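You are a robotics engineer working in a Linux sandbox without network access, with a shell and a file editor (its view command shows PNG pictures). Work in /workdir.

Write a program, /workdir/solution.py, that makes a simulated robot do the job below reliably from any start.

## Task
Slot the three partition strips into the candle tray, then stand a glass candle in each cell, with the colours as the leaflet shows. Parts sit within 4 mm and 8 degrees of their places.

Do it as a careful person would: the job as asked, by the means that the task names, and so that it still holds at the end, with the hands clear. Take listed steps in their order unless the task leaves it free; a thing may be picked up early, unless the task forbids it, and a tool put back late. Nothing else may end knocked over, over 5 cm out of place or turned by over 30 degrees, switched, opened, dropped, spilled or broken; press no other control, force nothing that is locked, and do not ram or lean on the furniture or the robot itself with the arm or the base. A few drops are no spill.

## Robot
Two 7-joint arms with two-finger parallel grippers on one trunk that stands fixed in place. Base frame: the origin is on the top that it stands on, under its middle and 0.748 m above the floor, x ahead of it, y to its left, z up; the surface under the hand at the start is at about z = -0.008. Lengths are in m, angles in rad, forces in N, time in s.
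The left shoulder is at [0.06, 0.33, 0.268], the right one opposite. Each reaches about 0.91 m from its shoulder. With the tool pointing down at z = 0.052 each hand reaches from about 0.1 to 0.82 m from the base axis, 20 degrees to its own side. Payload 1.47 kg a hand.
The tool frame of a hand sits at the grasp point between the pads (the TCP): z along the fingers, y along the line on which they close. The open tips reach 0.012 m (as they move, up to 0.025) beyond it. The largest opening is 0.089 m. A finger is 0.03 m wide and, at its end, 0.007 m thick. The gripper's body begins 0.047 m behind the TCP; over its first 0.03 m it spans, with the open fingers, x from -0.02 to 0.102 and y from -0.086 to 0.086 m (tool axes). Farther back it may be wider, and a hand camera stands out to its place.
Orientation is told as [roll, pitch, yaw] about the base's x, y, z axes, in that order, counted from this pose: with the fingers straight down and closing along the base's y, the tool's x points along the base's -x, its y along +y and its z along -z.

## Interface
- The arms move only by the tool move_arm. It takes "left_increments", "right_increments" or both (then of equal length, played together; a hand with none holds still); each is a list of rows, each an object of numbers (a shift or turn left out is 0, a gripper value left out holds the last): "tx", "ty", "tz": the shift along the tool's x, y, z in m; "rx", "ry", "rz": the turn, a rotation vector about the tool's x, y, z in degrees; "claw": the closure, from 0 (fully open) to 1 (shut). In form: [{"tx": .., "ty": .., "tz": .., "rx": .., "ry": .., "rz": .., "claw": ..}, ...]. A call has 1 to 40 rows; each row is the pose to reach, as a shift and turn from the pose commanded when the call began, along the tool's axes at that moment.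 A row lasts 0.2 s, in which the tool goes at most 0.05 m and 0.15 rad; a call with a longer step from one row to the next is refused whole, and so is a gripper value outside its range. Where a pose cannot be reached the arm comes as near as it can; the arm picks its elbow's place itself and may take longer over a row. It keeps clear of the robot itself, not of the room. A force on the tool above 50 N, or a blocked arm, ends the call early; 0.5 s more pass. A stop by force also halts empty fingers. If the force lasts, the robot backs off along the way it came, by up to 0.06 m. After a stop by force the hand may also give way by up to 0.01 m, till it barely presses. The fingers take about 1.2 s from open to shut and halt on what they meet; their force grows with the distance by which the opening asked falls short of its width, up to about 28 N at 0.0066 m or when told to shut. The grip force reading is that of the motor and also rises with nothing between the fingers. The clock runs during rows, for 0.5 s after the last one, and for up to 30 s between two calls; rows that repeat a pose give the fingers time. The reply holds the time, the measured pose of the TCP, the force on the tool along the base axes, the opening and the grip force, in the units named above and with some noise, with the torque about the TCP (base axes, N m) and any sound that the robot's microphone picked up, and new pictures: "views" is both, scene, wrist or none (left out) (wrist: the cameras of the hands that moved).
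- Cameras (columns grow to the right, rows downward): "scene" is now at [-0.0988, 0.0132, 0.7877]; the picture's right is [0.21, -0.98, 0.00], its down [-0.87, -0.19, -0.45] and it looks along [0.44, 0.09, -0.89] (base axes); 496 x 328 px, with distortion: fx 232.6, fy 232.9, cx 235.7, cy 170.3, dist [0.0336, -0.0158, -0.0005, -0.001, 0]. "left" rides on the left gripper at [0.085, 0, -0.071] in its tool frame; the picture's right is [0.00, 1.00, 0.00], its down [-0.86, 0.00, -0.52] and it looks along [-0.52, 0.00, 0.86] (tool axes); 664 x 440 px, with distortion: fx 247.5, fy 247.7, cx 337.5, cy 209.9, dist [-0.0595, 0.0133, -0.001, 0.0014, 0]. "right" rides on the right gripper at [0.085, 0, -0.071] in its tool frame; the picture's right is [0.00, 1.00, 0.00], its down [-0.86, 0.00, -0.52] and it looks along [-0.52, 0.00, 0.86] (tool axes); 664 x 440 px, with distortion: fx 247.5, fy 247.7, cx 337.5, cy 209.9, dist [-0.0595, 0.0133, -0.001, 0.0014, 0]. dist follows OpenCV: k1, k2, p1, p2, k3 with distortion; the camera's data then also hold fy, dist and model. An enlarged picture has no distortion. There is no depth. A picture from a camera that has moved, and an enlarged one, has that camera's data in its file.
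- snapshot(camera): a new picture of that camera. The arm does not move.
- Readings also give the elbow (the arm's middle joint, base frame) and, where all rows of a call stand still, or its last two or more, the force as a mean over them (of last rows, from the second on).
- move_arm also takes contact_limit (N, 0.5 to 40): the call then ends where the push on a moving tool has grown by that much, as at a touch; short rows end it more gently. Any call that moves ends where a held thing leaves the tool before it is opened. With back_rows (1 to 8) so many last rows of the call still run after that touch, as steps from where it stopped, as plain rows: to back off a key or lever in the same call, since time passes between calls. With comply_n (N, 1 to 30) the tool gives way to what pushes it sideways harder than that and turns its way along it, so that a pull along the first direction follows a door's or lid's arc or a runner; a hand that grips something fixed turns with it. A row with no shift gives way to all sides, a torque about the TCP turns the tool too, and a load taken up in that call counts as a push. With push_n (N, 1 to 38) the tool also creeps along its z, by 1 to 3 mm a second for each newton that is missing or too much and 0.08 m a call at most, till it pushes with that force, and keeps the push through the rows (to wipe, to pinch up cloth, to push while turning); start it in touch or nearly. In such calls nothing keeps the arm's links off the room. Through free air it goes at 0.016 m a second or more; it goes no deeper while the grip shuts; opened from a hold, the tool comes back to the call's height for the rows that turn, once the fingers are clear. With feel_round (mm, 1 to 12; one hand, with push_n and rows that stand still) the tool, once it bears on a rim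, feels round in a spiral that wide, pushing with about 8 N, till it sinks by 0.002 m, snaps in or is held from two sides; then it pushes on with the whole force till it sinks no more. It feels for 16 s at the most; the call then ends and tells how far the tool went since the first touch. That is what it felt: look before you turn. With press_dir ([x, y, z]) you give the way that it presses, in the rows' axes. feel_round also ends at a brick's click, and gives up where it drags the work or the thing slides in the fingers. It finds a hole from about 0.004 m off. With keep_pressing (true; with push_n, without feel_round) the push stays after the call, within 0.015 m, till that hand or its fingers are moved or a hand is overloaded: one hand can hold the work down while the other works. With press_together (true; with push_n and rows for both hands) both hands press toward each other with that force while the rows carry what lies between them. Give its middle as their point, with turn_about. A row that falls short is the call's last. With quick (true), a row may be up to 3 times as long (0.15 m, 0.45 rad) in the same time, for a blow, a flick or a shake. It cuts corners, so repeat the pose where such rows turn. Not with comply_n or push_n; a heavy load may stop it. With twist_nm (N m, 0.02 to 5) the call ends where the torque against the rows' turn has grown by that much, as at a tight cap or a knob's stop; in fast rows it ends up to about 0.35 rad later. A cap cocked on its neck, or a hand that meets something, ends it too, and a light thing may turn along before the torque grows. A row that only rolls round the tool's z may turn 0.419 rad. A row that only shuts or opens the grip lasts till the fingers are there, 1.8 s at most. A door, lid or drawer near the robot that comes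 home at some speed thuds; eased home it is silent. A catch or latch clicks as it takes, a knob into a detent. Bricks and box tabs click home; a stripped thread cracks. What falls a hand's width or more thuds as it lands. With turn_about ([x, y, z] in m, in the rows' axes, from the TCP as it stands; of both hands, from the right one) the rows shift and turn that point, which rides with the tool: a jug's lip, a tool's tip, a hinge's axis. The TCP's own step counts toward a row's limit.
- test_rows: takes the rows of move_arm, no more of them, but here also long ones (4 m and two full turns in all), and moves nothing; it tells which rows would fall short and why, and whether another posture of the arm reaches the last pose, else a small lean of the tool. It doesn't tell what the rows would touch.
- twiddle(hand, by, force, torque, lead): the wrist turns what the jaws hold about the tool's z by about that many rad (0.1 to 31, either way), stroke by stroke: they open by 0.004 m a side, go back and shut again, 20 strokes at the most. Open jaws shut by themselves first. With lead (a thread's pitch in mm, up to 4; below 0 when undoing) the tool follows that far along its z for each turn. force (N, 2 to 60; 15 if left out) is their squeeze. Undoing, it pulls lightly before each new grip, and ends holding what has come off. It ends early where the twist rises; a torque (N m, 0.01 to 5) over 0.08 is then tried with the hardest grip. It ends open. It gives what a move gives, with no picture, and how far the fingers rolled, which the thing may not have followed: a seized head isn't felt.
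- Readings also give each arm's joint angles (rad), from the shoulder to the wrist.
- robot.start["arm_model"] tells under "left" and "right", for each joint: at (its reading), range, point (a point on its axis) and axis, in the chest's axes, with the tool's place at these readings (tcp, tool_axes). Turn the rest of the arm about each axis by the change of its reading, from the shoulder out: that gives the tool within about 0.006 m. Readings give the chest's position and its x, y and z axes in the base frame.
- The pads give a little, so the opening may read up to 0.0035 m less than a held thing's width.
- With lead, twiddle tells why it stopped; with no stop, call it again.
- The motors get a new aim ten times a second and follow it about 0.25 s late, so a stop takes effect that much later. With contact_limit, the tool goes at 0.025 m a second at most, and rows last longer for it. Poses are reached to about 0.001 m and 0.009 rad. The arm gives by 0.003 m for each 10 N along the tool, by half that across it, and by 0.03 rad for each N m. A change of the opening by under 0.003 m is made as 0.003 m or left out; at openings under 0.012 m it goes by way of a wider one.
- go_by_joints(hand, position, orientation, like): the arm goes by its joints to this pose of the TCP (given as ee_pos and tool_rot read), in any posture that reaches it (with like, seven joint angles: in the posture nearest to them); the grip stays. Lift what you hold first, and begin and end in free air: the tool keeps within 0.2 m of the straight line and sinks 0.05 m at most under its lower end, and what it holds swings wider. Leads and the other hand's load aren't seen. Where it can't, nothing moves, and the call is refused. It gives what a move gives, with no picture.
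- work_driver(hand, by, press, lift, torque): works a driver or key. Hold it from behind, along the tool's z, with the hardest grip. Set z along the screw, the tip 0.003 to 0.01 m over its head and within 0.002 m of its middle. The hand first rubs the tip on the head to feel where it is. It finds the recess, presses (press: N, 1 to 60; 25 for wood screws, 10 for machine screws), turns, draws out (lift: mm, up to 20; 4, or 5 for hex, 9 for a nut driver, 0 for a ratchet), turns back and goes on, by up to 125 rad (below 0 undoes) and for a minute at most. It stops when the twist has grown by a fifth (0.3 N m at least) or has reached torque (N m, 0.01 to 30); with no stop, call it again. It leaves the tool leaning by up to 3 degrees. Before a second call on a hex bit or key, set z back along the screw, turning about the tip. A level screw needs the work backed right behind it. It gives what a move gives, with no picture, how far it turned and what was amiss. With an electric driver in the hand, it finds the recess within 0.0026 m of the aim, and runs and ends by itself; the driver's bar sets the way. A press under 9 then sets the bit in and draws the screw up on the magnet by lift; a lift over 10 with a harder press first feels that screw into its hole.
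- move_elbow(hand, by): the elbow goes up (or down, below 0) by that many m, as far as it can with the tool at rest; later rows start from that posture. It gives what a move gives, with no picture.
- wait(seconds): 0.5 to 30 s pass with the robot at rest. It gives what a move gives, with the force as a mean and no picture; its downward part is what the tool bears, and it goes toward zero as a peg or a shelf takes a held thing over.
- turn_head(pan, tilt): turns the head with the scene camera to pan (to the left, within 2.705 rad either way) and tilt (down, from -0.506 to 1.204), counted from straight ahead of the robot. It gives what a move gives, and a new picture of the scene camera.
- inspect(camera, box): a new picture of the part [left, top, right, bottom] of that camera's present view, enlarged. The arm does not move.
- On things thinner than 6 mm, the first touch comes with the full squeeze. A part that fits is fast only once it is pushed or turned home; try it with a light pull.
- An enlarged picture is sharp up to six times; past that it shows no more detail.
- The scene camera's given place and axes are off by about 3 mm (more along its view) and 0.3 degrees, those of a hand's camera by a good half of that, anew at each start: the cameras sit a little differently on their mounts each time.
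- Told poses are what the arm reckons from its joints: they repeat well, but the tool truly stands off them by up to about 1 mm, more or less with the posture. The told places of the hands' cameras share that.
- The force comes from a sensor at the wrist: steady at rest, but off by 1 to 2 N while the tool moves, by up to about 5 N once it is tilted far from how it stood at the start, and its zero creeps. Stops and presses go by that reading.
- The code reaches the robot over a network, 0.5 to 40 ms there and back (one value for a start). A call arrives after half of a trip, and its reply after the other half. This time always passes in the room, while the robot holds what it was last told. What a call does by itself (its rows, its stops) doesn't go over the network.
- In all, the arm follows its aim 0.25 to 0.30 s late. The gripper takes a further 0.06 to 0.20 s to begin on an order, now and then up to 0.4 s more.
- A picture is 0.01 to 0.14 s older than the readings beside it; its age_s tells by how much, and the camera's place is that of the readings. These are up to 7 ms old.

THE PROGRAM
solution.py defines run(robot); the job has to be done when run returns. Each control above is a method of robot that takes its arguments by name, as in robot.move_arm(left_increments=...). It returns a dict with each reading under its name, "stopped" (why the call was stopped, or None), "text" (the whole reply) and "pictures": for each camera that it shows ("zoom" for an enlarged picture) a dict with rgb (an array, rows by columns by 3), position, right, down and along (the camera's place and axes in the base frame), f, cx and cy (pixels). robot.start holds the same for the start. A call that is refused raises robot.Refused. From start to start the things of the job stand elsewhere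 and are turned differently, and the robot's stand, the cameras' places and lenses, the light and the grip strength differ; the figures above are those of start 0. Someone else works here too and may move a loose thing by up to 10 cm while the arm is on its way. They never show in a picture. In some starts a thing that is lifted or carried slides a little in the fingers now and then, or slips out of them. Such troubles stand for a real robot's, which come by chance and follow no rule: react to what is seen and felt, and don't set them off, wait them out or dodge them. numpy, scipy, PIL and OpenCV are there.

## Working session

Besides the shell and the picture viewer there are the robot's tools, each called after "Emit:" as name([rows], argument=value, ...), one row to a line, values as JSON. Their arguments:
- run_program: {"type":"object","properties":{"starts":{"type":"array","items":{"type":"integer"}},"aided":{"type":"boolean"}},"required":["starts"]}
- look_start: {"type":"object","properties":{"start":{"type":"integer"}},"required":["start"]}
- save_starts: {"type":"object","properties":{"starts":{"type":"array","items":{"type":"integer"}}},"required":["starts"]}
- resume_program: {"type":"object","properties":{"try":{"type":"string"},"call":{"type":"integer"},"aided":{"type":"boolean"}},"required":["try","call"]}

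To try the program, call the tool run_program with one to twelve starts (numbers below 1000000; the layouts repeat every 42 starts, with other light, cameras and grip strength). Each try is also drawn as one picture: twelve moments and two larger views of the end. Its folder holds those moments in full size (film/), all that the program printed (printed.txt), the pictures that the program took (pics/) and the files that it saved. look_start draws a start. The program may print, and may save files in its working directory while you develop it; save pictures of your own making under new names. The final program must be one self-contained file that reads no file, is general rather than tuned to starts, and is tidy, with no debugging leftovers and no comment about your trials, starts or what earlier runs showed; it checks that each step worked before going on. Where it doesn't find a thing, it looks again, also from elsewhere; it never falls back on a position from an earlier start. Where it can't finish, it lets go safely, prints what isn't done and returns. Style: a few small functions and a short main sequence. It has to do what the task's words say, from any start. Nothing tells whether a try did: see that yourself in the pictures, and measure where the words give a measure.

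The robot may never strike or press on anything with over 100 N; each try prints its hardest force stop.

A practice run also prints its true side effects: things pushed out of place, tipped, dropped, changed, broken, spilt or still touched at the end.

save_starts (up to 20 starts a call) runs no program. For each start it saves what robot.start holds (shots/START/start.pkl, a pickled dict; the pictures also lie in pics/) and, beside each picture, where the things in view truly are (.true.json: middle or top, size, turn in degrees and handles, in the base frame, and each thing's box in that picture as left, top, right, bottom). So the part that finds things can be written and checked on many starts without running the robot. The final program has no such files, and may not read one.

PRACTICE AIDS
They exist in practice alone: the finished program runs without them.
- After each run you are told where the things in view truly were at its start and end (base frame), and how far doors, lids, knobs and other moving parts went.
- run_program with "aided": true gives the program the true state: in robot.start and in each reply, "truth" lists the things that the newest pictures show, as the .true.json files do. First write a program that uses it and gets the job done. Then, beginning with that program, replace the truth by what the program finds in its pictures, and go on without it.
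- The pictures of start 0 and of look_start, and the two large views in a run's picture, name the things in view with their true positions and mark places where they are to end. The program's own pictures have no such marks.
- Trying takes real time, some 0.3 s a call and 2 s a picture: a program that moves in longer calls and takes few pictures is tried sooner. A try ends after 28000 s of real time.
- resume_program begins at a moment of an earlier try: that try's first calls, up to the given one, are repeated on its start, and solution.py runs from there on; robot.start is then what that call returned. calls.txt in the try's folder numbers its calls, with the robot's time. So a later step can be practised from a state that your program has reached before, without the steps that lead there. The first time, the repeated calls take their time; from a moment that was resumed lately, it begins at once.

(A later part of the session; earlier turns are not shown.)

```bash
cd /workdir && cat mk.sh && wc -l src/*.py && cat src/1_kin.py src/2_things.py
```

```text
#!/bin/bash
cd /workdir; cat src/*.py > solution.py; for f in "$@"; do cat dev/$f.py >> solution.py; done; python -c "import ast;ast.parse(open('solution.py').read())"; wc -l solution.py
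  178 src/1_kin.py
   95 src/2_things.py
  344 src/3_vision.py
  101 src/4_scene.py
  133 src/5_plan.py
   68 src/6_motion.py
  117 src/7_worker.py
  245 src/8_job.py
 1281 total
"""Packs the candle tray: the long strip, the two short ones, then six candles."""
from copy import copy
from dataclasses import dataclass, replace
from itertools import permutations, product

import cv2
import numpy as np
from scipy import ndimage, optimize
from scipy.spatial.transform import Rotation

# Shapes at scale 1, in m. The true scale is measured.
COLOURS, STRIPS = ("red", "yellow", "blue"), ("long", "short")
CANDLES = (*COLOURS, "fallen")
SIZE = {"tray": (0.1807, 0.1254, 0.0383), "rack": (0.203, 0.113, 0.020), "leaflet": (0.42, 0.193, 0.265),
        "long": (0.171, 0.003, 0.0462), "short": (0.1157, 0.003, 0.0462), "fallen": (0.0683, 0.0482, 0.0482),
        **{colour: (0.0482, 0.0482, 0.0683) for colour in COLOURS}}
NAMES = {kind: kind + " strip" * (kind in STRIPS) + " candle" * (kind in CANDLES) for kind in SIZE}
WALL, FLOOR, PITCH = 0.0089, 0.004, 0.0555
GROOVE_PITCH, GROOVE_FLOOR = 0.0403, 0.006
WAX_RADIUS, WAX_DEPTH, FOOT_BEVEL = 0.0213, 0.005, 0.004
PANEL_MIDDLE, PANEL_PITCH, LEAFLET_LEAN = (0.1257, -0.0646, -0.204), 0.04185, np.radians(60)
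CELLS = np.array([(0, 0.5), (-1, 0.5), (1, 0.5), (0, -0.5), (-1, -0.5), (1, -0.5)])

# Mixes of red, green and blue in which each thing's top stands out.
TINT = {"tray": (2, -1, 0), "rack": (2, -1, -0.5), "long": (0, 0, 1), "short": (0, 0, 1),
        "red": (1.5, -1.3, 0), "yellow": (1, 0.2, -1), "blue": (-1.3, 0, 1.5)}

# The robot's build.
SIDE = {"left": 1.0, "right": -1.0}
UPPER_ARM = np.array([0.0525, 0, 0.293])
FOREARM = np.array([-0.0775, 0, 0.3425])
WRIST = np.array([-0.076, 0, 0.2468])
JOINT_MIN = np.array([-3.054, -2.024, -3.054, -0.052, -3.054, -1.658, -3.054])
JOINT_MAX = np.array([3.054, 2.059, 3.054, 3.159, 3.054, 3.106, 3.054])
PARKED = np.array([2.0, 0.0, -2.6, 1.8, 0.0, 1.34, 0.0])
FINGER_EDGES = 0.001 * np.array([
    [(-14.3, 44.5, -23), (-14.3, 44.5, 7)], [(-11, 44.5, 10.5), (11, 44.5, 10.6)],
    [(15, 47, 10.6), (15, 50.5, 10.6)], [(15, 52.2, 9), (15, 52.25, -4)],
    [(7.8, 58.5, -4), (7.8, 58.6, -24)], [(6.2, 68, -35.53), (6.2, 76, -43.68)]])
DOWN = np.diag([-1.0, 1.0, -1.0])
UP = np.array([0.0, 0.0, 1.0])
OPEN, FINGER_TIP = 0.089, 0.024

# How the work is gone about.
HOVER, ATTEMPTS, TOO_COSTLY = 0.11, 12, 30
BITE = {"long": 0.02, "short": 0.015}
VIEWPOINTS = ((0.27, 0.02, 90), (0.33, 0.40, 90), (0.20, 0.62, 90), (0.24, 0.14, 0), (0.40, 0.20, 150))


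class Setback(Exception):
    """A step did not work; the program looks again and retries."""


# ---------------------------------------------------------------- kinematics

def rz(angle):
    c, s, o = np.cos(angle), np.sin(angle), np.zeros(np.shape(angle))
    return np.stack([c, -s, o, s, c, o, o, o, o + 1], -1).reshape(o.shape + (3, 3))


def ry(angle):
    c, s, o = np.cos(angle), np.sin(angle), np.zeros(np.shape(angle))
    return np.stack([c, o, s, o, o + 1, o, -s, o, c], -1).reshape(o.shape + (3, 3))


def wrap(angle, period=2 * np.pi):
    return (angle + period / 2) % period - period / 2


def norm(vectors):
    return np.linalg.norm(vectors, axis=-1)


def level(heading):
    """Axes of a tool that points down, its camera's side toward the heading."""
    return rz(heading + np.pi) @ DOWN


def other(hand):
    return "left" if hand == "right" else "right"


def shoulder(hand):
    return np.array([0.06, 0.33 * SIDE[hand], 0.268])


def link_frames(hand, q):
    """Origin and axes of links 2 to 6 and of the tool, for one or many postures."""
    turn = -SIDE[hand]
    r2 = rz(turn * q[..., 0]) @ ry(q[..., 1])
    r3 = r2 @ rz(turn * q[..., 2])
    r4 = r3 @ ry(q[..., 3])
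    r5 = r4 @ rz(turn * q[..., 4])
    r6 = r5 @ ry(q[..., 5])
    elbow = shoulder(hand) + r3 @ UPPER_ARM
    wrist = elbow + r4 @ FOREARM
    tool = wrist + r6 @ WRIST, r6 @ rz(turn * q[..., 6] + np.pi)
    base = np.broadcast_to(shoulder(hand), elbow.shape)
    return [(base, r2), (base, r3), (elbow, r4), (wrist, r5), (wrist, r6), tool]


def postures(hand, tcp, axes):
    """Elbow-up joint angles that reach a tool pose, sampled over the last joint."""
    turn, q7 = -SIDE[hand], np.linspace(-2.9, 2.9, 59)
    r6 = axes @ rz(-turn * q7 - np.pi)
    back = (shoulder(hand) - tcp) @ r6 + WRIST
    a, b = norm(UPPER_ARM), norm(FOREARM)
    bend = np.arctan2(UPPER_ARM[0], UPPER_ARM[2]) - np.arctan2(FOREARM[0], FOREARM[2])
    found = []
    with np.errstate(invalid="ignore"):
        q4 = np.arccos((norm(back) ** 2 - a * a - b * b) / (2 * a * b)) + bend
        back4 = -FOREARM - ry(-q4) @ UPPER_ARM
        for elbow, lean in product((1, -1), (1, -1)):
            q6 = elbow * np.arccos(back4[:, 2] / norm(back[:, ::2])) - np.arctan2(back[:, 0], back[:, 2])
            back5 = np.einsum("nij,nj->ni", ry(q6), back)
            q5 = np.arctan2(0, back4[:, 0]) - np.arctan2(back5[:, 1], back5[:, 0])
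            r3 = r6 @ ry(-q6) @ rz(-q5) @ ry(-q4)
            q1 = np.arctan2(lean * r3[:, 1, 2], lean * r3[:, 0, 2])
            q3 = np.arctan2(lean * r3[:, 2, 1], -lean * r3[:, 2, 0])
            q2 = lean * np.arccos(r3[:, 2, 2])
            found.append(np.c_[turn * q1, q2, turn * q3, q4, wrap(turn * q5), wrap(q6), q7])
    q = np.vstack(found)
    q = q[((q > JOINT_MIN + 0.04) & (q < JOINT_MAX - 0.04)).all(1)]
    return q[(abs(q[:, 1]) < 1.5) & (abs(q[:, 2]) < 1.6) & (abs(q[:, 4]) < 1.8) & (q[:, 3] > 0.7)]


def beads(*corners):
    """Spheres (x, y, z, radius) strung along a polyline."""
    corners = np.array(corners, float)
    return np.vstack([np.linspace(a, b, int(norm((b - a)[:3]) / a[3]) + 1, endpoint=False)
                      for a, b in zip(corners, corners[1:])] + [corners[-1:]])


LINK_SHAPES = [
    beads((0, 0.075, 0, 0.05), (0, 0.075, 0.13, 0.05)),
    beads((0, 0, 0.17, 0.05), (0.0525, 0, 0.293, 0.052)),
    beads((0, -0.07, 0, 0.05), (-0.0775, -0.06, 0.1, 0.046), (-0.0775, 0, 0.12, 0.046), (-0.0775, 0, 0.24, 0.042)),
    beads((0, -0.06, -0.07, 0.03), (0, -0.05, 0, 0.04)),
    beads((0, 0, 0, 0.04), (-0.076, 0, -0.01, 0.04), (-0.076, 0, 0.1, 0.04)),
]


def hand_shape(opening):
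    """Spheres round the gripper, its camera and its knuckles, in the tool's axes."""
    half = np.vstack([beads((0, 0.02, -0.12, 0.038), (0, 0.02, -0.085, 0.038)),
                      beads((0.05, 0.008, -0.085, 0.024), (0.083, 0.008, -0.083, 0.024)),
                      beads((0, 0.048 + opening / 4, -0.06, 0.017), (0, opening / 2 + 0.006, -0.026, 0.015))])
    return np.vstack([half, half * [1, -1, 1, 1]])


def arm_spheres(hand, q, tool_shape):
    """Centres (posture, sphere, xyz) and radii of the spheres that cover an arm."""
    shapes = [s * [1, -SIDE[hand], 1, 1] for s in LINK_SHAPES] + [tool_shape]
    centres = [origin[:, None] + s[:, :3] @ axes.transpose(0, 2, 1)
               for s, (origin, axes) in zip(shapes, link_frames(hand, q))]
    return np.concatenate(centres, 1), np.concatenate(shapes)[:, 3]


def rod_distance(points, a, b):
    a, way = np.array(a), np.subtract(b, a)
    return norm(points - a - np.clip((points - a) @ way / (way @ way), 0, 1)[..., None] * way)


def box_distance(points, top, yaw, size):
    beyond = abs((points - top + UP * size[2] / 2) @ rz(yaw)) - np.array(size) / 2
    return norm(np.maximum(beyond, 0)) + np.minimum(beyond.max(-1), 0)


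def body_gap(hand, centres, radii):
    """Least gap of each posture to the head's mast, the parked arm and its own column."""
    own, far = shoulder(hand), shoulder(other(hand))
    gap = np.min([rod_distance(centres, (0, 0, 0), (0, 0, 0.035)) - 0.05,
                  box_distance(centres, np.array([-0.02, 0, 0.1]), 0.0, (0.16, 0.045, 0.06)),
                  rod_distance(centres, (0, 0, 0.09), (-0.165, 0, 0.79)) - 0.02,
                  rod_distance(centres, far * [1, 1, 0], far + 0.32 * UP) - 0.07], 0) - radii
    skip = len(LINK_SHAPES[0])
    column = rod_distance(centres[:, skip:], own * [1, 1, 0], own) - 0.06 - radii[skip:]
    return np.minimum(gap.min(1), column.min(1))


# -------------------------------------------------------------------- things

@dataclass(eq=False)
class Thing:
    """Something on the table, placed by the middle of its top. An upright candle's kind is its colour."""
    kind: str
    top: np.ndarray
    yaw: float = 0.0
    scale: float = 1.0
    taken_by_ends: bool = False

    @property
    def size(self):
        return np.array(SIZE[self.kind]) * self.scale

    @property
    def width(self):
        return self.size[0 if self.taken_by_ends else 1]

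    @property
    def foot(self):
        return self.top - UP * self.size[2]

    @property
    def turns(self):
        """The headings of a hand that can take it, in degrees from its yaw."""
        return (90, 270) if self.taken_by_ends else range(0, 360, 180 if self.kind in (*STRIPS, "fallen") else 15)

    @property
    def approach_opening(self):
        return self.width + (0.02 if self.kind in COLOURS else 0.01)

    @property
    def release_opening(self):
        return self.width + (0.01 if self.kind in STRIPS else 0.005)

    def at(self, local):
        """Base-frame place of points given in the thing's own frame at scale 1."""
        return self.top + self.scale * np.asarray(local) @ rz(self.yaw).T

    def apart(self, thing):
        return norm((self.top - thing.top)[:2])

    def corners(self, share=1.0):
        """Points that span the thing, or a share of it from the top down."""
        length, width, height = SIZE[self.kind]
        ring = circle(width / 2) if self.kind in COLOURS else rectangle(length, width)[:, 0]
        return self.at(np.vstack([ring, ring - UP * height * share]))

    def distance(self, points):
        if self.kind in COLOURS:
            away = points - self.top
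            beyond = np.stack([norm(away[..., :2]) - self.width / 2, away[..., 2]], -1)
            return norm(np.maximum(beyond, 0)) + np.minimum(beyond.max(-1), 0)
        gap = box_distance(points, self.top, self.yaw, self.size)
        if self.kind == "leaflet":
            facing = rz(self.yaw) @ [0, -np.sin(LEAFLET_LEAN), np.cos(LEAFLET_LEAN)]
            gap = np.maximum(gap, (points - self.at(PANEL_MIDDLE)) @ facing)
        return gap


def circle(radius, count=36):
    return rz(np.arange(count) * 2 * np.pi / count)[..., 0] * radius


def rectangle(length, width):
    """Its four sides as pairs of ends, clockwise from above."""
    corners = np.array([(1, 1, 0), (1, -1, 0), (-1, -1, 0), (-1, 1, 0)]) * [length / 2, width / 2, 0]
    return np.stack([corners, np.roll(corners, -1, 0)], 1)


def panel_points(leaflet, cells):
    """Points of the leaflet's view from above, given in cell pitches from its middle."""
    spans = PANEL_PITCH * np.array([(1, 0, 0), (0, np.cos(LEAFLET_LEAN), np.sin(LEAFLET_LEAN))])
    return leaflet.at(PANEL_MIDDLE + cells @ spans)


@dataclass(frozen=True)
class Seat:
    """Where a part stands in the tray or the rack, counted in pitches from the middle."""
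    kind: str
    holder: str
    x: float
    y: float
    turn: float = 0.0

    def __str__(self):
        return f"{NAMES[self.kind]} at ({self.x:g}, {self.y:g})"

    def place(self, holder):
        pitch, floor = (PITCH, FLOOR) if self.holder == "tray" else (GROOVE_PITCH, GROOVE_FLOOR)
        top = holder.at([self.x * pitch, self.y * pitch, floor + SIZE[self.kind][2] - SIZE[self.holder][2]])
        return Thing(self.kind, top, holder.yaw + self.turn, holder.scale)
```

```bash
cd /workdir && cat src/4_scene.py src/5_plan.py
```

```text
# --------------------------------------------------------------------- scene

class Scene:
    """What is known of the table and the things on it."""

    def __init__(self):
        self.table, self.scale, self.sized = -0.005, 1.0, False
        self.tray = self.rack = self.leaflet = self.colours = None
        self.loose, self.tried, self.packed, self.refused = [], [], [], []

    def things(self):
        return [t for t in (self.tray, self.rack, self.leaflet, *self.loose) if t] + [seat.place(self.tray) for seat in self.packed]

    def parts(self, *kinds):
        return [part for part in self.loose if part.kind in kinds]

    def bulk_distance(self, points):
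        """Distance to the leaflet and to whatever may stand far ahead or behind."""
        outskirts = np.maximum(0.42 - abs(points[..., 0] - 0.22), points[..., 2] - 0.15)
        return np.minimum(outskirts, self.leaflet.distance(points) if self.leaflet else 1.0)

    def was_refused(self, hand, tcp, axes):
        return any(hand == by and norm((tcp - at)[:2]) < 0.015
                   and abs(axes - turned).max() < 0.4 and abs(axes - turned)[2, 0] < 0.1
                   for by, at, turned in self.refused)

    def standing(self, thing):
        """The thing at the measured scale, standing on the table or, if a strip, in the rack."""
        height = SIZE[thing.kind][2] + GROOVE_FLOOR * (thing.kind in STRIPS)
        return replace(thing, top=np.r_[thing.top[:2], self.table + height * self.scale], scale=self.scale)

    def resize(self, table, scale):
        self.table, self.scale, self.sized = table, scale, True
        self.tray, self.rack, *self.loose = (t and self.standing(t) for t in (self.tray, self.rack, *self.loose))

    def bare(self, view, thing):
        """The view without the candles that hide part of the tray or the rack."""
        if thing.kind not in ("tray", "rack"):
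            return view
        contents = [seat.place(thing if thing.kind == "tray" else self.tray) for seat in self.packed]
        return view.without(t.corners(0.5) for t in self.loose + contents if t.kind in COLOURS)

    def locate(self, kind, view):
        """Looks for the tray or the rack in a view; notes and gives it if it is there."""
        known, beside = (self.tray, self.rack) if kind == "tray" else (self.rack, self.tray)
        view = view.without([beside.corners(0.5)] if beside else [])
        scales, growth = ((self.scale,), 0.0) if self.sized else ((0.93, 1.0, 1.07), 0.05)
        guesses = search(view, kind, self.table + SIZE[kind][2] * self.scale, scales)
        if known:
            guesses = [known] + [replace(guess, yaw=known.yaw + wrap(guess.yaw - known.yaw, np.pi))
                                 for guess in guesses if guess.apart(known) < 0.2]
        sightings = [fit(guess, self.bare(view, guess), 0.001, growth) for guess in guesses]
        sightings[0].score += 0.04 * bool(known)
        if not (best := max(sightings)) or best.score < (0.05 if known else 0.13):
            return None
        self.scale = best.thing.scale
        setattr(self, kind, self.standing(best.thing))
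        return getattr(self, kind)

    def forget(self, part):
        self.loose = [old for old in self.loose if old.apart(part) > 0.025]

    def note(self, found):
        for part in found:
            self.forget(part)
            self.loose.append(self.standing(replace(part, taken_by_ends=False)))

    def note_candles(self, view, discs):
        """Notes the candles that are neither in the tray nor printed on the leaflet."""
        def is_loose(candle):
            sight = np.linspace(view.place, candle.foot, 80)
            return not (self.tray and self.tray.distance(sight[-1]) < 0.005
                        or self.leaflet and self.leaflet.distance(sight).min() < 0.01)

        fallen = find_fallen(view, self.table, self.scale)
        discs = discs[sample(view.without(t.corners() for t in fallen).hidden - view.hidden, discs[:, :2]) == 0]
        self.note(filter(is_loose, fallen + find_candles(view, discs, self.table, self.scale)))

    def take_in(self, view):
        """Notes all that a view shows, and gives the leaflet if it is in it."""
        discs = pale_discs(view)
        leaflet = find_leaflet(view, discs, self.table)
        self.leaflet = leaflet or self.leaflet
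        self.locate("tray", view)
        self.note_candles(view, discs)
        if self.sized and not self.rack:
            self.locate("rack", view)
        return leaflet

    def refresh(self, thing, view):
        """Brings the tray or a loose part up to date from a close view; gives None if it isn't there."""
        if thing.kind == "tray":
            return self.locate("tray", view)
        self.forget(thing)
        self.note_candles(view, pale_discs(view))
        top = next((part.top for part in self.parts(thing.kind) if part.apart(thing) < 0.025), thing.top)
        seen = confirm(replace(thing, top=top), view)
        self.note([seen] if seen else [])
        return seen and self.standing(seen)


# ------------------------------------------------------------------ planning

@dataclass
class Grip:
    """A way to hold a part: where its top's middle is from the TCP, in level tool axes."""
    hand: str
    tilt: float
    offset: np.ndarray
    only_turns: tuple = ()

    def pose(self, top, heading):
        return top - level(heading) @ self.offset, level(heading) @ ry(self.tilt)

    def held(self, part, tcp, axes):
        return replace(part, top=tcp + axes @ ry(-self.tilt) @ self.offset, yaw=np.arctan2(axes[1, 0], axes[0, 0]))


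def middle_grip(candle, hand, tilt):
    return Grip(hand, tilt, ry(tilt) @ UP * 0.012 - UP * candle.size[2] / 2)


def grips_for(part, hand, tilt):
    """Ways to hold a part. An upright candle is held by its rim and a little aside, to clear its neighbours."""
    if part.kind in COLOURS:
        return [Grip(hand, tilt, ry(tilt) @ UP * 0.015 - [x, 0, 0.0075 * part.scale]) for x in (-0.005, 0.005)]
    if part.kind in STRIPS:
        return [Grip(hand, tilt, ry(tilt) @ UP * FINGER_TIP - UP * (BITE[part.kind] - 0.005 * abs(tilt)))]
    return [middle_grip(part, hand, tilt)]


def cheapest(options):
    return min(options, key=lambda option: option[0])


def penalty(gap, wanted):
    return np.maximum(1 - gap / wanted, 0) ** 2


def crowding(scene, hand, q, tool_shape):
    """Cost of each posture for coming near the robot's body and the things round it."""
    centres, radii = arm_spheres(hand, q, tool_shape)
    distances = [centres[..., 2] - scene.table] + [t.distance(centres) - 0.01 * (t is scene.leaflet) for t in scene.things()]
    to_body, to_things = body_gap(hand, centres, radii), (np.min(distances, 0) - radii).min(1)
    return (4 * penalty(to_body, 0.03) + 4 * penalty(to_things, 0.012)
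            + penalty((scene.bulk_distance(centres) - radii).min(1), 0.04)
            + TOO_COSTLY * ((to_body < -0.005) | (to_things < 0)))


def best_posture(scene, hand, tcp, axes, opening=OPEN):
    """Cost and joint angles of the easiest posture for a tool pose."""
    q = postures(hand, tcp, axes)
    if not len(q):
        return np.inf, None
    elbow_lean = link_frames(hand, q)[2][1][:, 2, 1]
    cost = (crowding(scene, hand, q, hand_shape(opening)) + 3 * elbow_lean ** 2 + 0.3 * q[:, 2] ** 2
            + 0.5 * penalty(np.minimum(q - JOINT_MIN, JOINT_MAX - q), 0.4).sum(1)
            + 0.3 * penalty(q[:, 3] - 0.7, 1.5) + 5 * penalty(JOINT_MAX[3] - q[:, 3], 0.15) + 0.01 * q[:, 6] ** 2)
    return cost.min(), q[cost.argmin()]


def finger_gap(scene, spot, tcp, axes, opening):
    """Least gap between the fingers and the things beside a spot."""
    corners = ((0.015, 0, 0.022), (0.015, 0.007, 0.022), (0.015, 0.007, 0.01), (0.015, 0.007, -0.01),
               (0.008, 0.013, 0.014), (0, 0.013, 0.014), (0, 0.013, -0.01))
    fingers = np.array([(i * x, j * (opening / 2 + y), z) for i, j in product((1, -1), (1, -1)) for x, y, z in corners])
    beside = [t for t in scene.things() if t.kind not in STRIPS and t.distance(spot.foot) > 0.002]
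    return min([t.distance(tcp + fingers @ axes.T).min() for t in beside], default=1.0)


def best_heading(scene, grip, spot, opening):
    """Cost and heading of the best way to hold a part at a spot."""
    ranked, scene = [], copy(scene)
    scene.forget(spot)
    for heading in spot.yaw + np.radians(grip.only_turns or spot.turns):
        tcp, axes = grip.pose(spot.top, heading)
        gap = finger_gap(scene, spot, tcp, axes, opening)
        if gap > 0.002 and not scene.was_refused(grip.hand, tcp, axes) and len(postures(grip.hand, tcp + HOVER * UP, axes)):
            cost = best_posture(scene, grip.hand, tcp, axes, opening)[0] + 3 * penalty(gap, 0.012)
            ranked.append((cost, heading))
    return min(ranked, default=(np.inf, 0.0))


def plan_transfer(scene, part, place):
    """Cost and grip with which one hand best takes a part to a place."""
    best = TOO_COSTLY, None
    for tilt in (0.0, 0.25, -0.25, 0.5, 0.7, 1.0):
        if best[0] < 3 * abs(tilt):
            break
        for grip in (g for hand in SIDE for g in grips_for(part, hand, tilt)):
            cost = 3 * abs(tilt) + best_heading(scene, grip, part, part.approach_opening)[0]
            if cost < best[0]:
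                cost += best_heading(scene, grip, place, part.release_opening)[0]
                best = cheapest([best, (cost, grip)])
    return best


def plan_righting(scene, candle, spot):
    """Cost of taking a fallen candle, leaning over its wax, and standing it on a spot; the grip before and after."""
    options = []
    for hand, way, lean in product(SIDE, (1, -1), (0.3, 0.55, 0.8, 1.0, 1.25)):
        before = replace(middle_grip(candle, hand, way * lean), only_turns=(90 + 90 * way,))
        after = middle_grip(spot, hand, way * (lean - np.pi / 2))
        options.append((best_heading(scene, before, candle, candle.approach_opening)[0]
                        + best_heading(scene, after, spot, spot.release_opening)[0], before, after))
    return cheapest(options)


def free_spot(scene, candle):
    """The candle at a roomy place near where it is."""
    feet = candle.foot + np.vstack([circle(radius) for radius in np.arange(0.01, 0.2, 0.02)])
    room = np.min([t.distance(feet) for t in scene.things() if t.apart(candle) > 0.02] + [scene.bulk_distance(feet)]
                  + [norm((feet - stand)[:, :2]) - 0.12 for stand in (0 * UP, *map(shoulder, SIDE))], 0)
    return scene.standing(replace(candle, top=feet[np.argmin(norm(feet - candle.foot) - 3 * np.minimum(room, 0.08))]))


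def route(scene, hand, start, goal, tool_shape):
    """Postures that lead to the goal in short hops, drawing the arm in and up if need be."""
    def drawn_in(q, bend):
        return np.array([min(q[0] + q[2], 1.35), bend[0], 0, bend[1], 0, np.pi - sum(bend), q[6]])

    def spaced(corners, step):
        pace = np.array([1, 1, 1, 1, 0.7, 0.7, 0.5])
        return np.vstack([np.linspace(a, b, int(max(*abs(b - a) * pace, abs((b - a)[[0, 2]].sum())) / step) + 2)[1:]
                          for a, b in zip(corners, corners[1:])])

    ways = [[start, goal]]
    for bend in ((-0.4, 2.52), (-0.6, 2.25)):
        ways += [[start, drawn_in((start + goal) / 2, bend), goal],
                 [start, drawn_in(start, bend), drawn_in(goal, bend), goal]]
    costs = [crowding(scene, hand, spaced(way, 0.06), tool_shape).max() + 0.1 * len(way) for way in ways]
    return spaced(ways[int(np.argmin(costs))], 0.7)
```

```bash
cd /workdir && cat src/6_motion.py src/7_worker.py
```

```text
# -------------------------------------------------------------------- motion

class Arms:
    """The robot's controls, spoken to in poses of the base frame."""

    def __init__(self, robot):
        self.robot, self.now = robot, robot.start
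        self.aim = {hand: self.pose(hand) for hand in SIDE}

    def pose(self, hand):
        turn = Rotation.from_euler("xyz", self.now[hand + "_tool_rot"])
        return np.array(self.now[hand + "_ee_pos"]), turn.as_matrix() @ DOWN

    def joints(self, hand):
        return np.array(self.now[hand + "_joint angles"])

    def opening(self, hand):
        return self.now[hand + "_gripper_width"]

    def load(self, hand):
        return np.array([self.now[hand + "_contact_force"], self.now[hand + "_moment"]])

    def arrived(self, hand, reply, tcp, axes):
        """Takes in a move's reply and tells whether the hand got to its aim."""
        self.now = reply
        at, turned = self.pose(hand)
        there = not reply["stopped"] and norm(at - tcp) < 0.003 and abs(turned - axes).max() < 0.025
        self.aim[hand] = (tcp, axes) if there else (at, turned)
        return there

    def rows(self, hand, tcp, axes, step):
        start, start_axes = self.aim[hand]
        shift = (tcp - start) @ start_axes
        turn = Rotation.from_matrix(start_axes.T @ axes).as_rotvec(degrees=True)
        count = min(39, int(max(norm(shift) / step, norm(turn) / 7)) + 1)
        return [dict(zip(("tx", "ty", "tz", "rx", "ry", "rz"), (np.r_[shift, turn] * part).tolist()))
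                for part in [*np.arange(1, count + 1) / count, 1.0]]

    def can_reach(self, hand, tcp, axes):
        reply = self.robot.test_rows(**{hand + "_increments": self.rows(hand, tcp, axes, 0.02)})
        return "fall short" not in reply["text"]

    def line(self, hand, tcp, axes, step=0.025, **options):
        """Moves the tool in a straight line."""
        reply = self.robot.move_arm(**{hand + "_increments": self.rows(hand, tcp, axes, step)}, **options)
        return self.arrived(hand, reply, tcp, axes)

    def shift(self, hand, by, **options):
        return self.line(hand, self.aim[hand][0] + by, self.aim[hand][1], **options)

    def jaws(self, hand, opening):
        row = {"claw": float(np.clip(1 - opening / OPEN, 0, 1))}
        self.now = self.robot.move_arm(**{hand + "_increments": [row]})
        return self.opening(hand)

    def hop(self, hand, q, pose=None, splits=2):
        """Moves by the joints to a posture near by, in halves if that is refused."""
        tcp, axes = pose or link_frames(hand, q)[-1]
        angles = Rotation.from_matrix(axes @ DOWN).as_euler("xyz")
        try:
            reply = self.robot.go_by_joints(hand=hand, position=tcp.tolist(),
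                                            orientation=angles.tolist(), like=q.tolist())
        except self.robot.Refused:
            return (splits > 0 and self.hop(hand, (self.joints(hand) + q) / 2, None, splits - 1)
                    and self.hop(hand, q, pose, splits - 1))
        return self.arrived(hand, reply, tcp, axes)


class Worker(Arms):
    """The robot with what it knows of the scene, of its cameras and of the part in its hand."""

    def __init__(self, robot):
        super().__init__(robot)
        self.scene, self.fix = Scene(), {"scene": np.zeros(6)}
        self.grip = self.part = None
        self.attempt = 0

    def holds(self, hand):
        return bool(self.grip and self.grip.hand == hand and "left the tool" not in str(self.now.get("stopped"))
                    and self.opening(hand) > max(0.4 * self.part.width, self.part.width - 0.007))

    def rise(self, hand, height=0.16):
        if (lift := height - self.pose(hand)[0][2]) > 0.02:
            self.shift(hand, lift * UP, step=0.015)

    def travel(self, hand, q, pose=None):
        """Takes an arm to a posture, on a route clear of all that is known."""
        self.rise(hand)
        load = [(0, 0, 0.055, 0.024)] * self.holds(hand)
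        *stops, _ = route(self.scene, hand, self.joints(hand), q, np.vstack([hand_shape(self.opening(hand)), *load]))
        return all(self.hop(hand, stop) for stop in stops) and self.hop(hand, q, pose)

    def park(self, hand):
        return norm(self.pose(hand)[0] - link_frames(hand, PARKED)[-1][0]) < 0.01 or self.travel(hand, PARKED)

    def visit(self, hand, tcp, axes, above=0.0):
        """Parks the other hand and brings this one above a pose that it can go down to."""
        cost, q = best_posture(self.scene, hand, tcp + above * UP, axes)
        there = (cost < TOO_COSTLY and self.park(other(hand)) and self.travel(hand, q, (tcp + above * UP, axes))
                 and self.can_reach(hand, tcp, axes))
        if not there:
            self.scene.refused.append((hand, tcp, axes))
        return there

    def look(self, camera):
        """A new view, without the hand that carries the camera and what that holds. An empty hand opens for it."""
        if camera in SIDE and not self.grip and self.opening(camera) < OPEN - 0.005:
            self.jaws(camera, OPEN)
        view = View(self.robot.snapshot(camera=camera)["pictures"][camera], self.fix[camera])
        if camera not in SIDE:
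            return view
        load = [self.grip.held(self.part, *self.pose(camera)).corners()] if self.holds(camera) else []
        return view.without(hand_bodies(*self.pose(camera), self.opening(camera)) + load)


# ------------------------------------------------------------------- looking

def get_ready(worker):
    """Raises and parks the hands, and on the way finds how their cameras sit."""
    for hand in SIDE:
        shots = [(worker.robot.start["pictures"][hand], *worker.pose(hand))]
        worker.rise(hand, 0.34)
        shots.append((worker.robot.snapshot(camera=hand)["pictures"][hand], *worker.pose(hand)))
        worker.fix[hand] = camera_fix(shots)
    for hand in (*SIDE, *SIDE):
        worker.park(hand)
    worker.now = worker.robot.turn_head(pan=0.0, tilt=1.15)


def read_leaflet(worker, camera, view, leaflet):
    """The colours of the cells, from an enlarged picture of the leaflet's view from above, or None."""
    corners = view.project(panel_points(leaflet, rectangle(4.0, 3.0)[:, 0, :2])).clip(0, view.rgb.shape[1::-1])
    box = [int(edge) for edge in (*corners.min(0), *corners.max(0))]
    zoom = View(worker.robot.inspect(camera=camera, box=box)["pictures"]["zoom"], worker.fix[camera])
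    leaflet = find_leaflet(zoom, pale_discs(zoom), worker.scene.table)
    colours = leaflet and read_colours(zoom, leaflet)
    return colours if colours and all(colours) else None


def glance(worker, camera):
    view = worker.look(camera)
    if (leaflet := worker.scene.take_in(view)) and not worker.scene.colours:
        worker.scene.colours = read_leaflet(worker, camera, view, leaflet)
    return view


def survey(worker, found):
    """Looks from one place after another until something is found; tells whether it was."""
    if not found() and all(worker.park(hand) for hand in SIDE):
        glance(worker, "scene")
    for (x, y, heading), hand in product(VIEWPOINTS, ("right", "left")):
        if not found() and worker.visit(hand, np.array([x, y * SIDE[hand], 0.3]), level(np.radians(heading) * SIDE[hand])):
            glance(worker, hand)
    return found()


def hover_over(worker, thing, height=HOVER, aside=0.0):
    """Brings whichever hand is best placed above a thing, a little elsewhere at each attempt, and tells which."""
    offset = np.array([-aside, 0, height]) + [(0, 0, 0), (-0.03, 0.02, 0.03), (0.01, -0.02, 0.05)][worker.attempt % 3]
    for _ in range(6):
        cost, heading, grip = cheapest((*best_heading(worker.scene, grip, thing, OPEN), grip)
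                                       for grip in (Grip(hand, 0.0, offset) for hand in SIDE))
        if cost < TOO_COSTLY and worker.visit(grip.hand, *grip.pose(thing.top, heading)):
            return grip.hand
    raise Setback(f"no hand gets above the {NAMES[thing.kind]}")


def size_up(worker):
    """Finds the table's height and the parts' scale from how large the tray looks from two heights."""
    scene, hand, looks = worker.scene, hover_over(worker, worker.scene.tray), []
    for height in (0.0, 0.33):
        worker.rise(hand, height)
        view = worker.look(hand)
        if not scene.locate("tray", view):
            raise Setback("the tray isn't seen from above")
        tray = fit(scene.tray, scene.bare(view, scene.tray), growth=0.05).thing
        looks.append((view.place[2], (view.place[2] - tray.top[2]) / tray.scale))
    (near, seems_near), (far, seems_far) = looks
    scale = (far - near) / (seems_far - seems_near)
    if not abs(scale - scene.scale) < 0.06:
        raise Setback("two looks at the tray disagree")
    scene.resize(view.place[2] - scale * (seems_far + SIZE["tray"][2]), scale)
    glance(worker, hand)
```

```bash
cd /workdir && cat src/8_job.py; ls dev runs* 2>/dev/null | head -80
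```

```text
def learn_job(worker):
    """Finds the tray, reads the leaflet and measures the parts."""
    scene = worker.scene
    scene.tray = None
    if not survey(worker, lambda: scene.tray and scene.colours):
        raise Setback("the leaflet can't be read" if scene.tray else "the tray isn't found")
    size_up(worker)
    survey(worker, lambda: scene.rack and len(scene.parts(*COLOURS)) >= len(CELLS))


def find_parts(worker, kind):
    """The loose parts of a kind. If none is known they are searched for, and a fallen candle is stood up."""
    scene = worker.scene
    if kind in STRIPS and not scene.parts(kind) and survey(worker, lambda: scene.rack):
        view = worker.look(hover_over(worker, scene.rack, HOVER + 0.04))
        strips = find_strips(view, scene.locate("rack", view) or scene.rack, kind)
        scene.note(strips[:1 if kind == "long" else 2])
        if not strips and worker.attempt % 3 == 2:
            scene.rack = None
    if kind in COLOURS and survey(worker, lambda: scene.parts(kind, "fallen")):
        for candle in scene.parts("fallen"):
            if not scene.parts(kind):
                stand_up(worker, candle, kind)
    if not scene.parts(kind):
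        raise Setback("no such part is seen")
    return scene.parts(kind)


# ------------------------------------------------------------------ handling

def approach(worker, grip, mark, spot_at, opening, clearance):
    """Brings the hand just above a spot that goes with a mark, which it keeps in sight in case it is moved.

    Gives the mark as last seen and the hand's pose at the spot.
    """
    scene, hand = worker.scene, grip.hand
    for _ in range(5):
        cost, heading = best_heading(scene, grip, spot_at(mark), opening)
        if cost > TOO_COSTLY:
            break
        tcp, axes = grip.pose(spot_at(mark).top, heading)
        there = worker.visit(hand, tcp, axes, HOVER)
        check_hold(worker)
        if not there:
            continue
        expected, mark = mark, scene.refresh(mark, worker.look(hand))
        if not mark:
            scene.refused.append((hand, tcp, axes))
            raise Setback(f"the {NAMES[expected.kind]} isn't seen where it was")
        spot = spot_at(mark)
        tcp, axes = grip.pose(spot.top, heading + mark.yaw - expected.yaw)
        if spot.apart(spot_at(expected)) < 0.012 and finger_gap(scene, spot, tcp, axes, opening) > 0.001:
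            worker.line(hand, tcp + clearance * UP, axes)
            view = scene.bare(worker.look(hand), mark)
            check_hold(worker)
            again = fit(mark, view, 0.001)
            if again.score > -0.05 and spot_at(again.thing).apart(spot) < 0.0025:
                mark = scene.standing(again.thing) if again and again.score > 0.1 else mark
                return mark, *grip.pose(spot_at(mark).top, heading + mark.yaw - expected.yaw)
    raise Setback(f"the {hand} hand doesn't get to the {NAMES[mark.kind]}")


def check_hold(worker):
    if worker.grip and not worker.holds(worker.grip.hand):
        raise Setback("it is not in the fingers")


def pick(worker, grip, part):
    """Takes hold of a part and lifts it."""
    hand, clearance = grip.hand, 0.075 if part.kind == "fallen" else 0.04
    part, tcp, axes = approach(worker, grip, part, lambda mark: mark, part.approach_opening, clearance)
    worker.jaws(hand, part.approach_opening)
    if not worker.line(hand, tcp, axes, contact_limit=6):
        raise Setback("the fingers met something on the way down")
    miss = (tcp - worker.pose(hand)[0]) @ axes @ ry(-grip.tilt) * [1, 0, 1]
    if abs(worker.jaws(hand, 0.0) - part.width) > 0.004:
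        worker.jaws(hand, worker.opening(hand) + 0.01)
        raise Setback("the fingers didn't close on it")
    worker.scene.forget(part)
    worker.grip, worker.part = replace(grip, offset=grip.offset + miss), part
    check_hold(worker)
    worker.shift(hand, HOVER * UP, step=0.015)
    check_hold(worker)


def lower(worker, tcp, axes):
    """Lowers the held part gently, and tells whether it got down.

    Where it catches, it is eased the way that it is pushed, and away from the end that bears.
    """
    hand, reach, aim = worker.grip.hand, worker.part.size[0] / 2, tcp[:2]
    step = 0.0008 if worker.part.kind in STRIPS else 0.0016
    free = worker.load(hand)
    for _ in range(14):
        depth = max(worker.aim[hand][0][2] - 39 * step, tcp[2] - 0.005)
        clear = worker.line(hand, np.r_[aim, depth], axes, step, contact_limit=3)
        if worker.pose(hand)[0][2] < tcp[2] + (0.0 if clear else 0.01):
            return True
        if not worker.holds(hand):
            break
        if worker.now["stopped"]:
            worker.shift(hand, -0.0008 * UP)
            force, moment = worker.load(hand) - free
            aim = worker.aim[hand][0][:2]
            print("caught", ((worker.pose(hand)[0] - tcp) @ axes * 1000).round(1), (force @ axes).round(1), (moment @ axes * 1000).round())
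            if force[2] > 0.8:
                aim = aim + (0.002 * force - 0.0009 * np.cross(UP, moment) / reach)[:2] / max(force[2], 1.5)
                worker.shift(hand, 0.003 * UP)
                worker.line(hand, np.r_[aim, worker.aim[hand][0][2]], axes)
    return False


def let_go(worker):
    hand, worker.grip = worker.grip.hand, None
    worker.jaws(hand, worker.part.release_opening)
    worker.rise(hand)


def press_home(worker, hand, strip):
    """Presses a strip's middle down with the shut fingertips, and tells whether it is home."""
    tcp, axes = worker.aim[hand]
    home = strip.top - FINGER_TIP * axes[:, 2] + 0.015 * abs(axes[2, 0]) * UP
    worker.jaws(hand, 0.0)
    worker.line(hand, home + (BITE["short"] + 0.01) * UP, axes)
    worker.line(hand, home - 0.005 * UP, axes, step=0.0015, contact_limit=8)
    proud = worker.pose(hand)[0][2] - home[2]
    print("proud", proud)
    worker.line(hand, tcp, axes)
    return proud < 0.003


def place(worker, seat):
    """Puts the held part into its seat; a short strip as far as the fingers clear the long one."""
    def spot_at(tray):
        spot = seat.place(tray)
        return replace(spot, top=spot.top + (seat.kind == "short") * BITE["short"] * UP)

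    _, tcp, axes = approach(worker, worker.grip, worker.scene.tray, spot_at, worker.part.release_opening,
                            {"long": 0.05, "short": 0.042}.get(seat.kind, 0.057))
    if not lower(worker, tcp, axes):
        raise Setback("it doesn't go in")
    let_go(worker)


def is_seated(worker, seat, hand):
    """Checks from above that a seat is filled, and a strip's also by touch."""
    view = worker.look(hand)
    tray = worker.scene.locate("tray", view) or worker.scene.tray
    if seat.kind in STRIPS:
        return is_card(seat.place(tray), view) and press_home(worker, hand, seat.place(tray))
    candle = confirm(seat.place(tray), view)
    return bool(candle) and candle.apart(seat.place(tray)) < 0.006


def put_down(worker, spot):
    """Sets the held part down at a spot, or else right below, and lets go."""
    scene, grip, hand = worker.scene, worker.grip, worker.grip.hand
    for _ in range(4):
        tcp, axes = grip.pose(spot.top, best_heading(scene, grip, spot, spot.width)[1])
        if not worker.holds(hand) or worker.visit(hand, tcp, axes, HOVER):
            break
    else:
        tcp, axes = np.r_[worker.aim[hand][0][:2], tcp[2]], worker.aim[hand][1]
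    if worker.holds(hand) and lower(worker, tcp, axes):
        scene.note([spot])
    let_go(worker)
    glance(worker, hand)


def make_room(worker, part):
    """Frees a part that can't be handled where it is, by moving it or a candle beside it to a free spot."""
    scene = worker.scene
    candles = scene.parts(*CANDLES) + [replace(candle, taken_by_ends=True) for candle in scene.parts("fallen")]
    for candle in sorted(candles, key=part.apart):
        spot = free_spot(scene, candle)
        if candle.apart(part) < 0.09 and (grip := plan_transfer(scene, candle, spot)[1]):
            pick(worker, grip, candle)
            put_down(worker, spot)
            raise Setback("a candle had to be moved first")
    scene.refused = []
    scene.forget(part)
    glance(worker, hover_over(worker, part))
    raise Setback("no hand can take it there")


def stand_up(worker, candle, colour):
    """Stands a fallen candle on a free spot."""
    scene = worker.scene
    hand = hover_over(worker, candle, aside=0.07)
    view = worker.look(hand)
    if not (candle := scene.refresh(candle, view)):
        raise Setback("the fallen candle isn't seen where it was")
    candle, spot = headed_to_wax(candle, view), free_spot(scene, scene.standing(Thing(colour, candle.top)))
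    cost, before, after = plan_righting(scene, candle, spot)
    if cost > TOO_COSTLY:
        make_room(worker, candle)
    pick(worker, before, candle)
    worker.grip, worker.part = after, spot
    put_down(worker, spot)


def pack(worker, seat):
    """Fetches the handiest part for a seat and puts it in, unless an earlier attempt turns out to have done so."""
    scene = worker.scene
    if not (seat in scene.tried and is_seated(worker, seat, hover_over(worker, seat.place(scene.tray)))):
        _, grip, part = cheapest((*plan_transfer(scene, part, seat.place(scene.tray)), part)
                                 for part in find_parts(worker, seat.kind))
        if not grip:
            make_room(worker, part)
        pick(worker, grip, part)
        scene.tried.append(seat)
        place(worker, seat)
        if not is_seated(worker, seat, grip.hand):
            raise Setback("it isn't seen in its seat")
    scene.packed.append(seat)


def persist(step, worker, *details):
    """Tries a step several times, and tells whether it worked."""
    for attempt in range(ATTEMPTS):
        worker.attempt = attempt
        try:
            step(worker, *details)
            return True
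        except Setback as setback:
            print("Trying again:", *details, setback)
            if worker.grip:
                put_down(worker, worker.part)
    return False


def run(robot):
    worker = Worker(robot)
    get_ready(worker)
    if not persist(learn_job, worker):
        return print("Not done: nothing is packed.")
    seats = [Seat("long", "tray", 0, 0), Seat("short", "tray", -0.5, 0, np.pi / 2), Seat("short", "tray", 0.5, 0, np.pi / 2)]
    seats += [Seat(colour, "tray", *cell) for colour, cell in zip(worker.scene.colours, CELLS)]
    while seats and persist(pack, worker, seats[0]):
        seats.pop(0)
    for hand in SIDE:
        worker.park(hand)
    print("Not done: " + ", ".join(map(str, seats)) if seats else "The tray is packed.")
dev:
aided.py
aidedcal.py
cal.pkl
common.py
grid.py
kin.py
leaf.py
lib.py
log.py
mkres.py
mkset.py
mont.py
ov.py
p1_arms.py
p2_things.py
p3_plan.py
r14.pkl
r18.pkl
racklooks.pkl
rep.py
res.py
sh.py
sub.py
surveys.pkl
t1.py
t10.py
t11.py
t12.py
t13.py
t14.py
t15.py
t16.py
t17.py
t18.py
t19.py
t2.py
t20.py
t21.py
t22.py
t3.py
t4.py
t5.py
t6.py
t7.py
t8.py
t9.py
t_cal.py
t_col.py
t_disc.py
t_f2.py
t_fing.py
t_fing2.py
t_loc.py
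t_plan.py
t_rack.py
t_show.py
tr.py
v0.py
v1.py
x1.py
x2.py
x3.py
xlib.py
zero.py

runs:
002_start1
004_start0
005_start0
006_start15
007_start1
008_start0
009_start1
009_start12
009_start15
009_start16
009_start18
009_start3
009_start7
```

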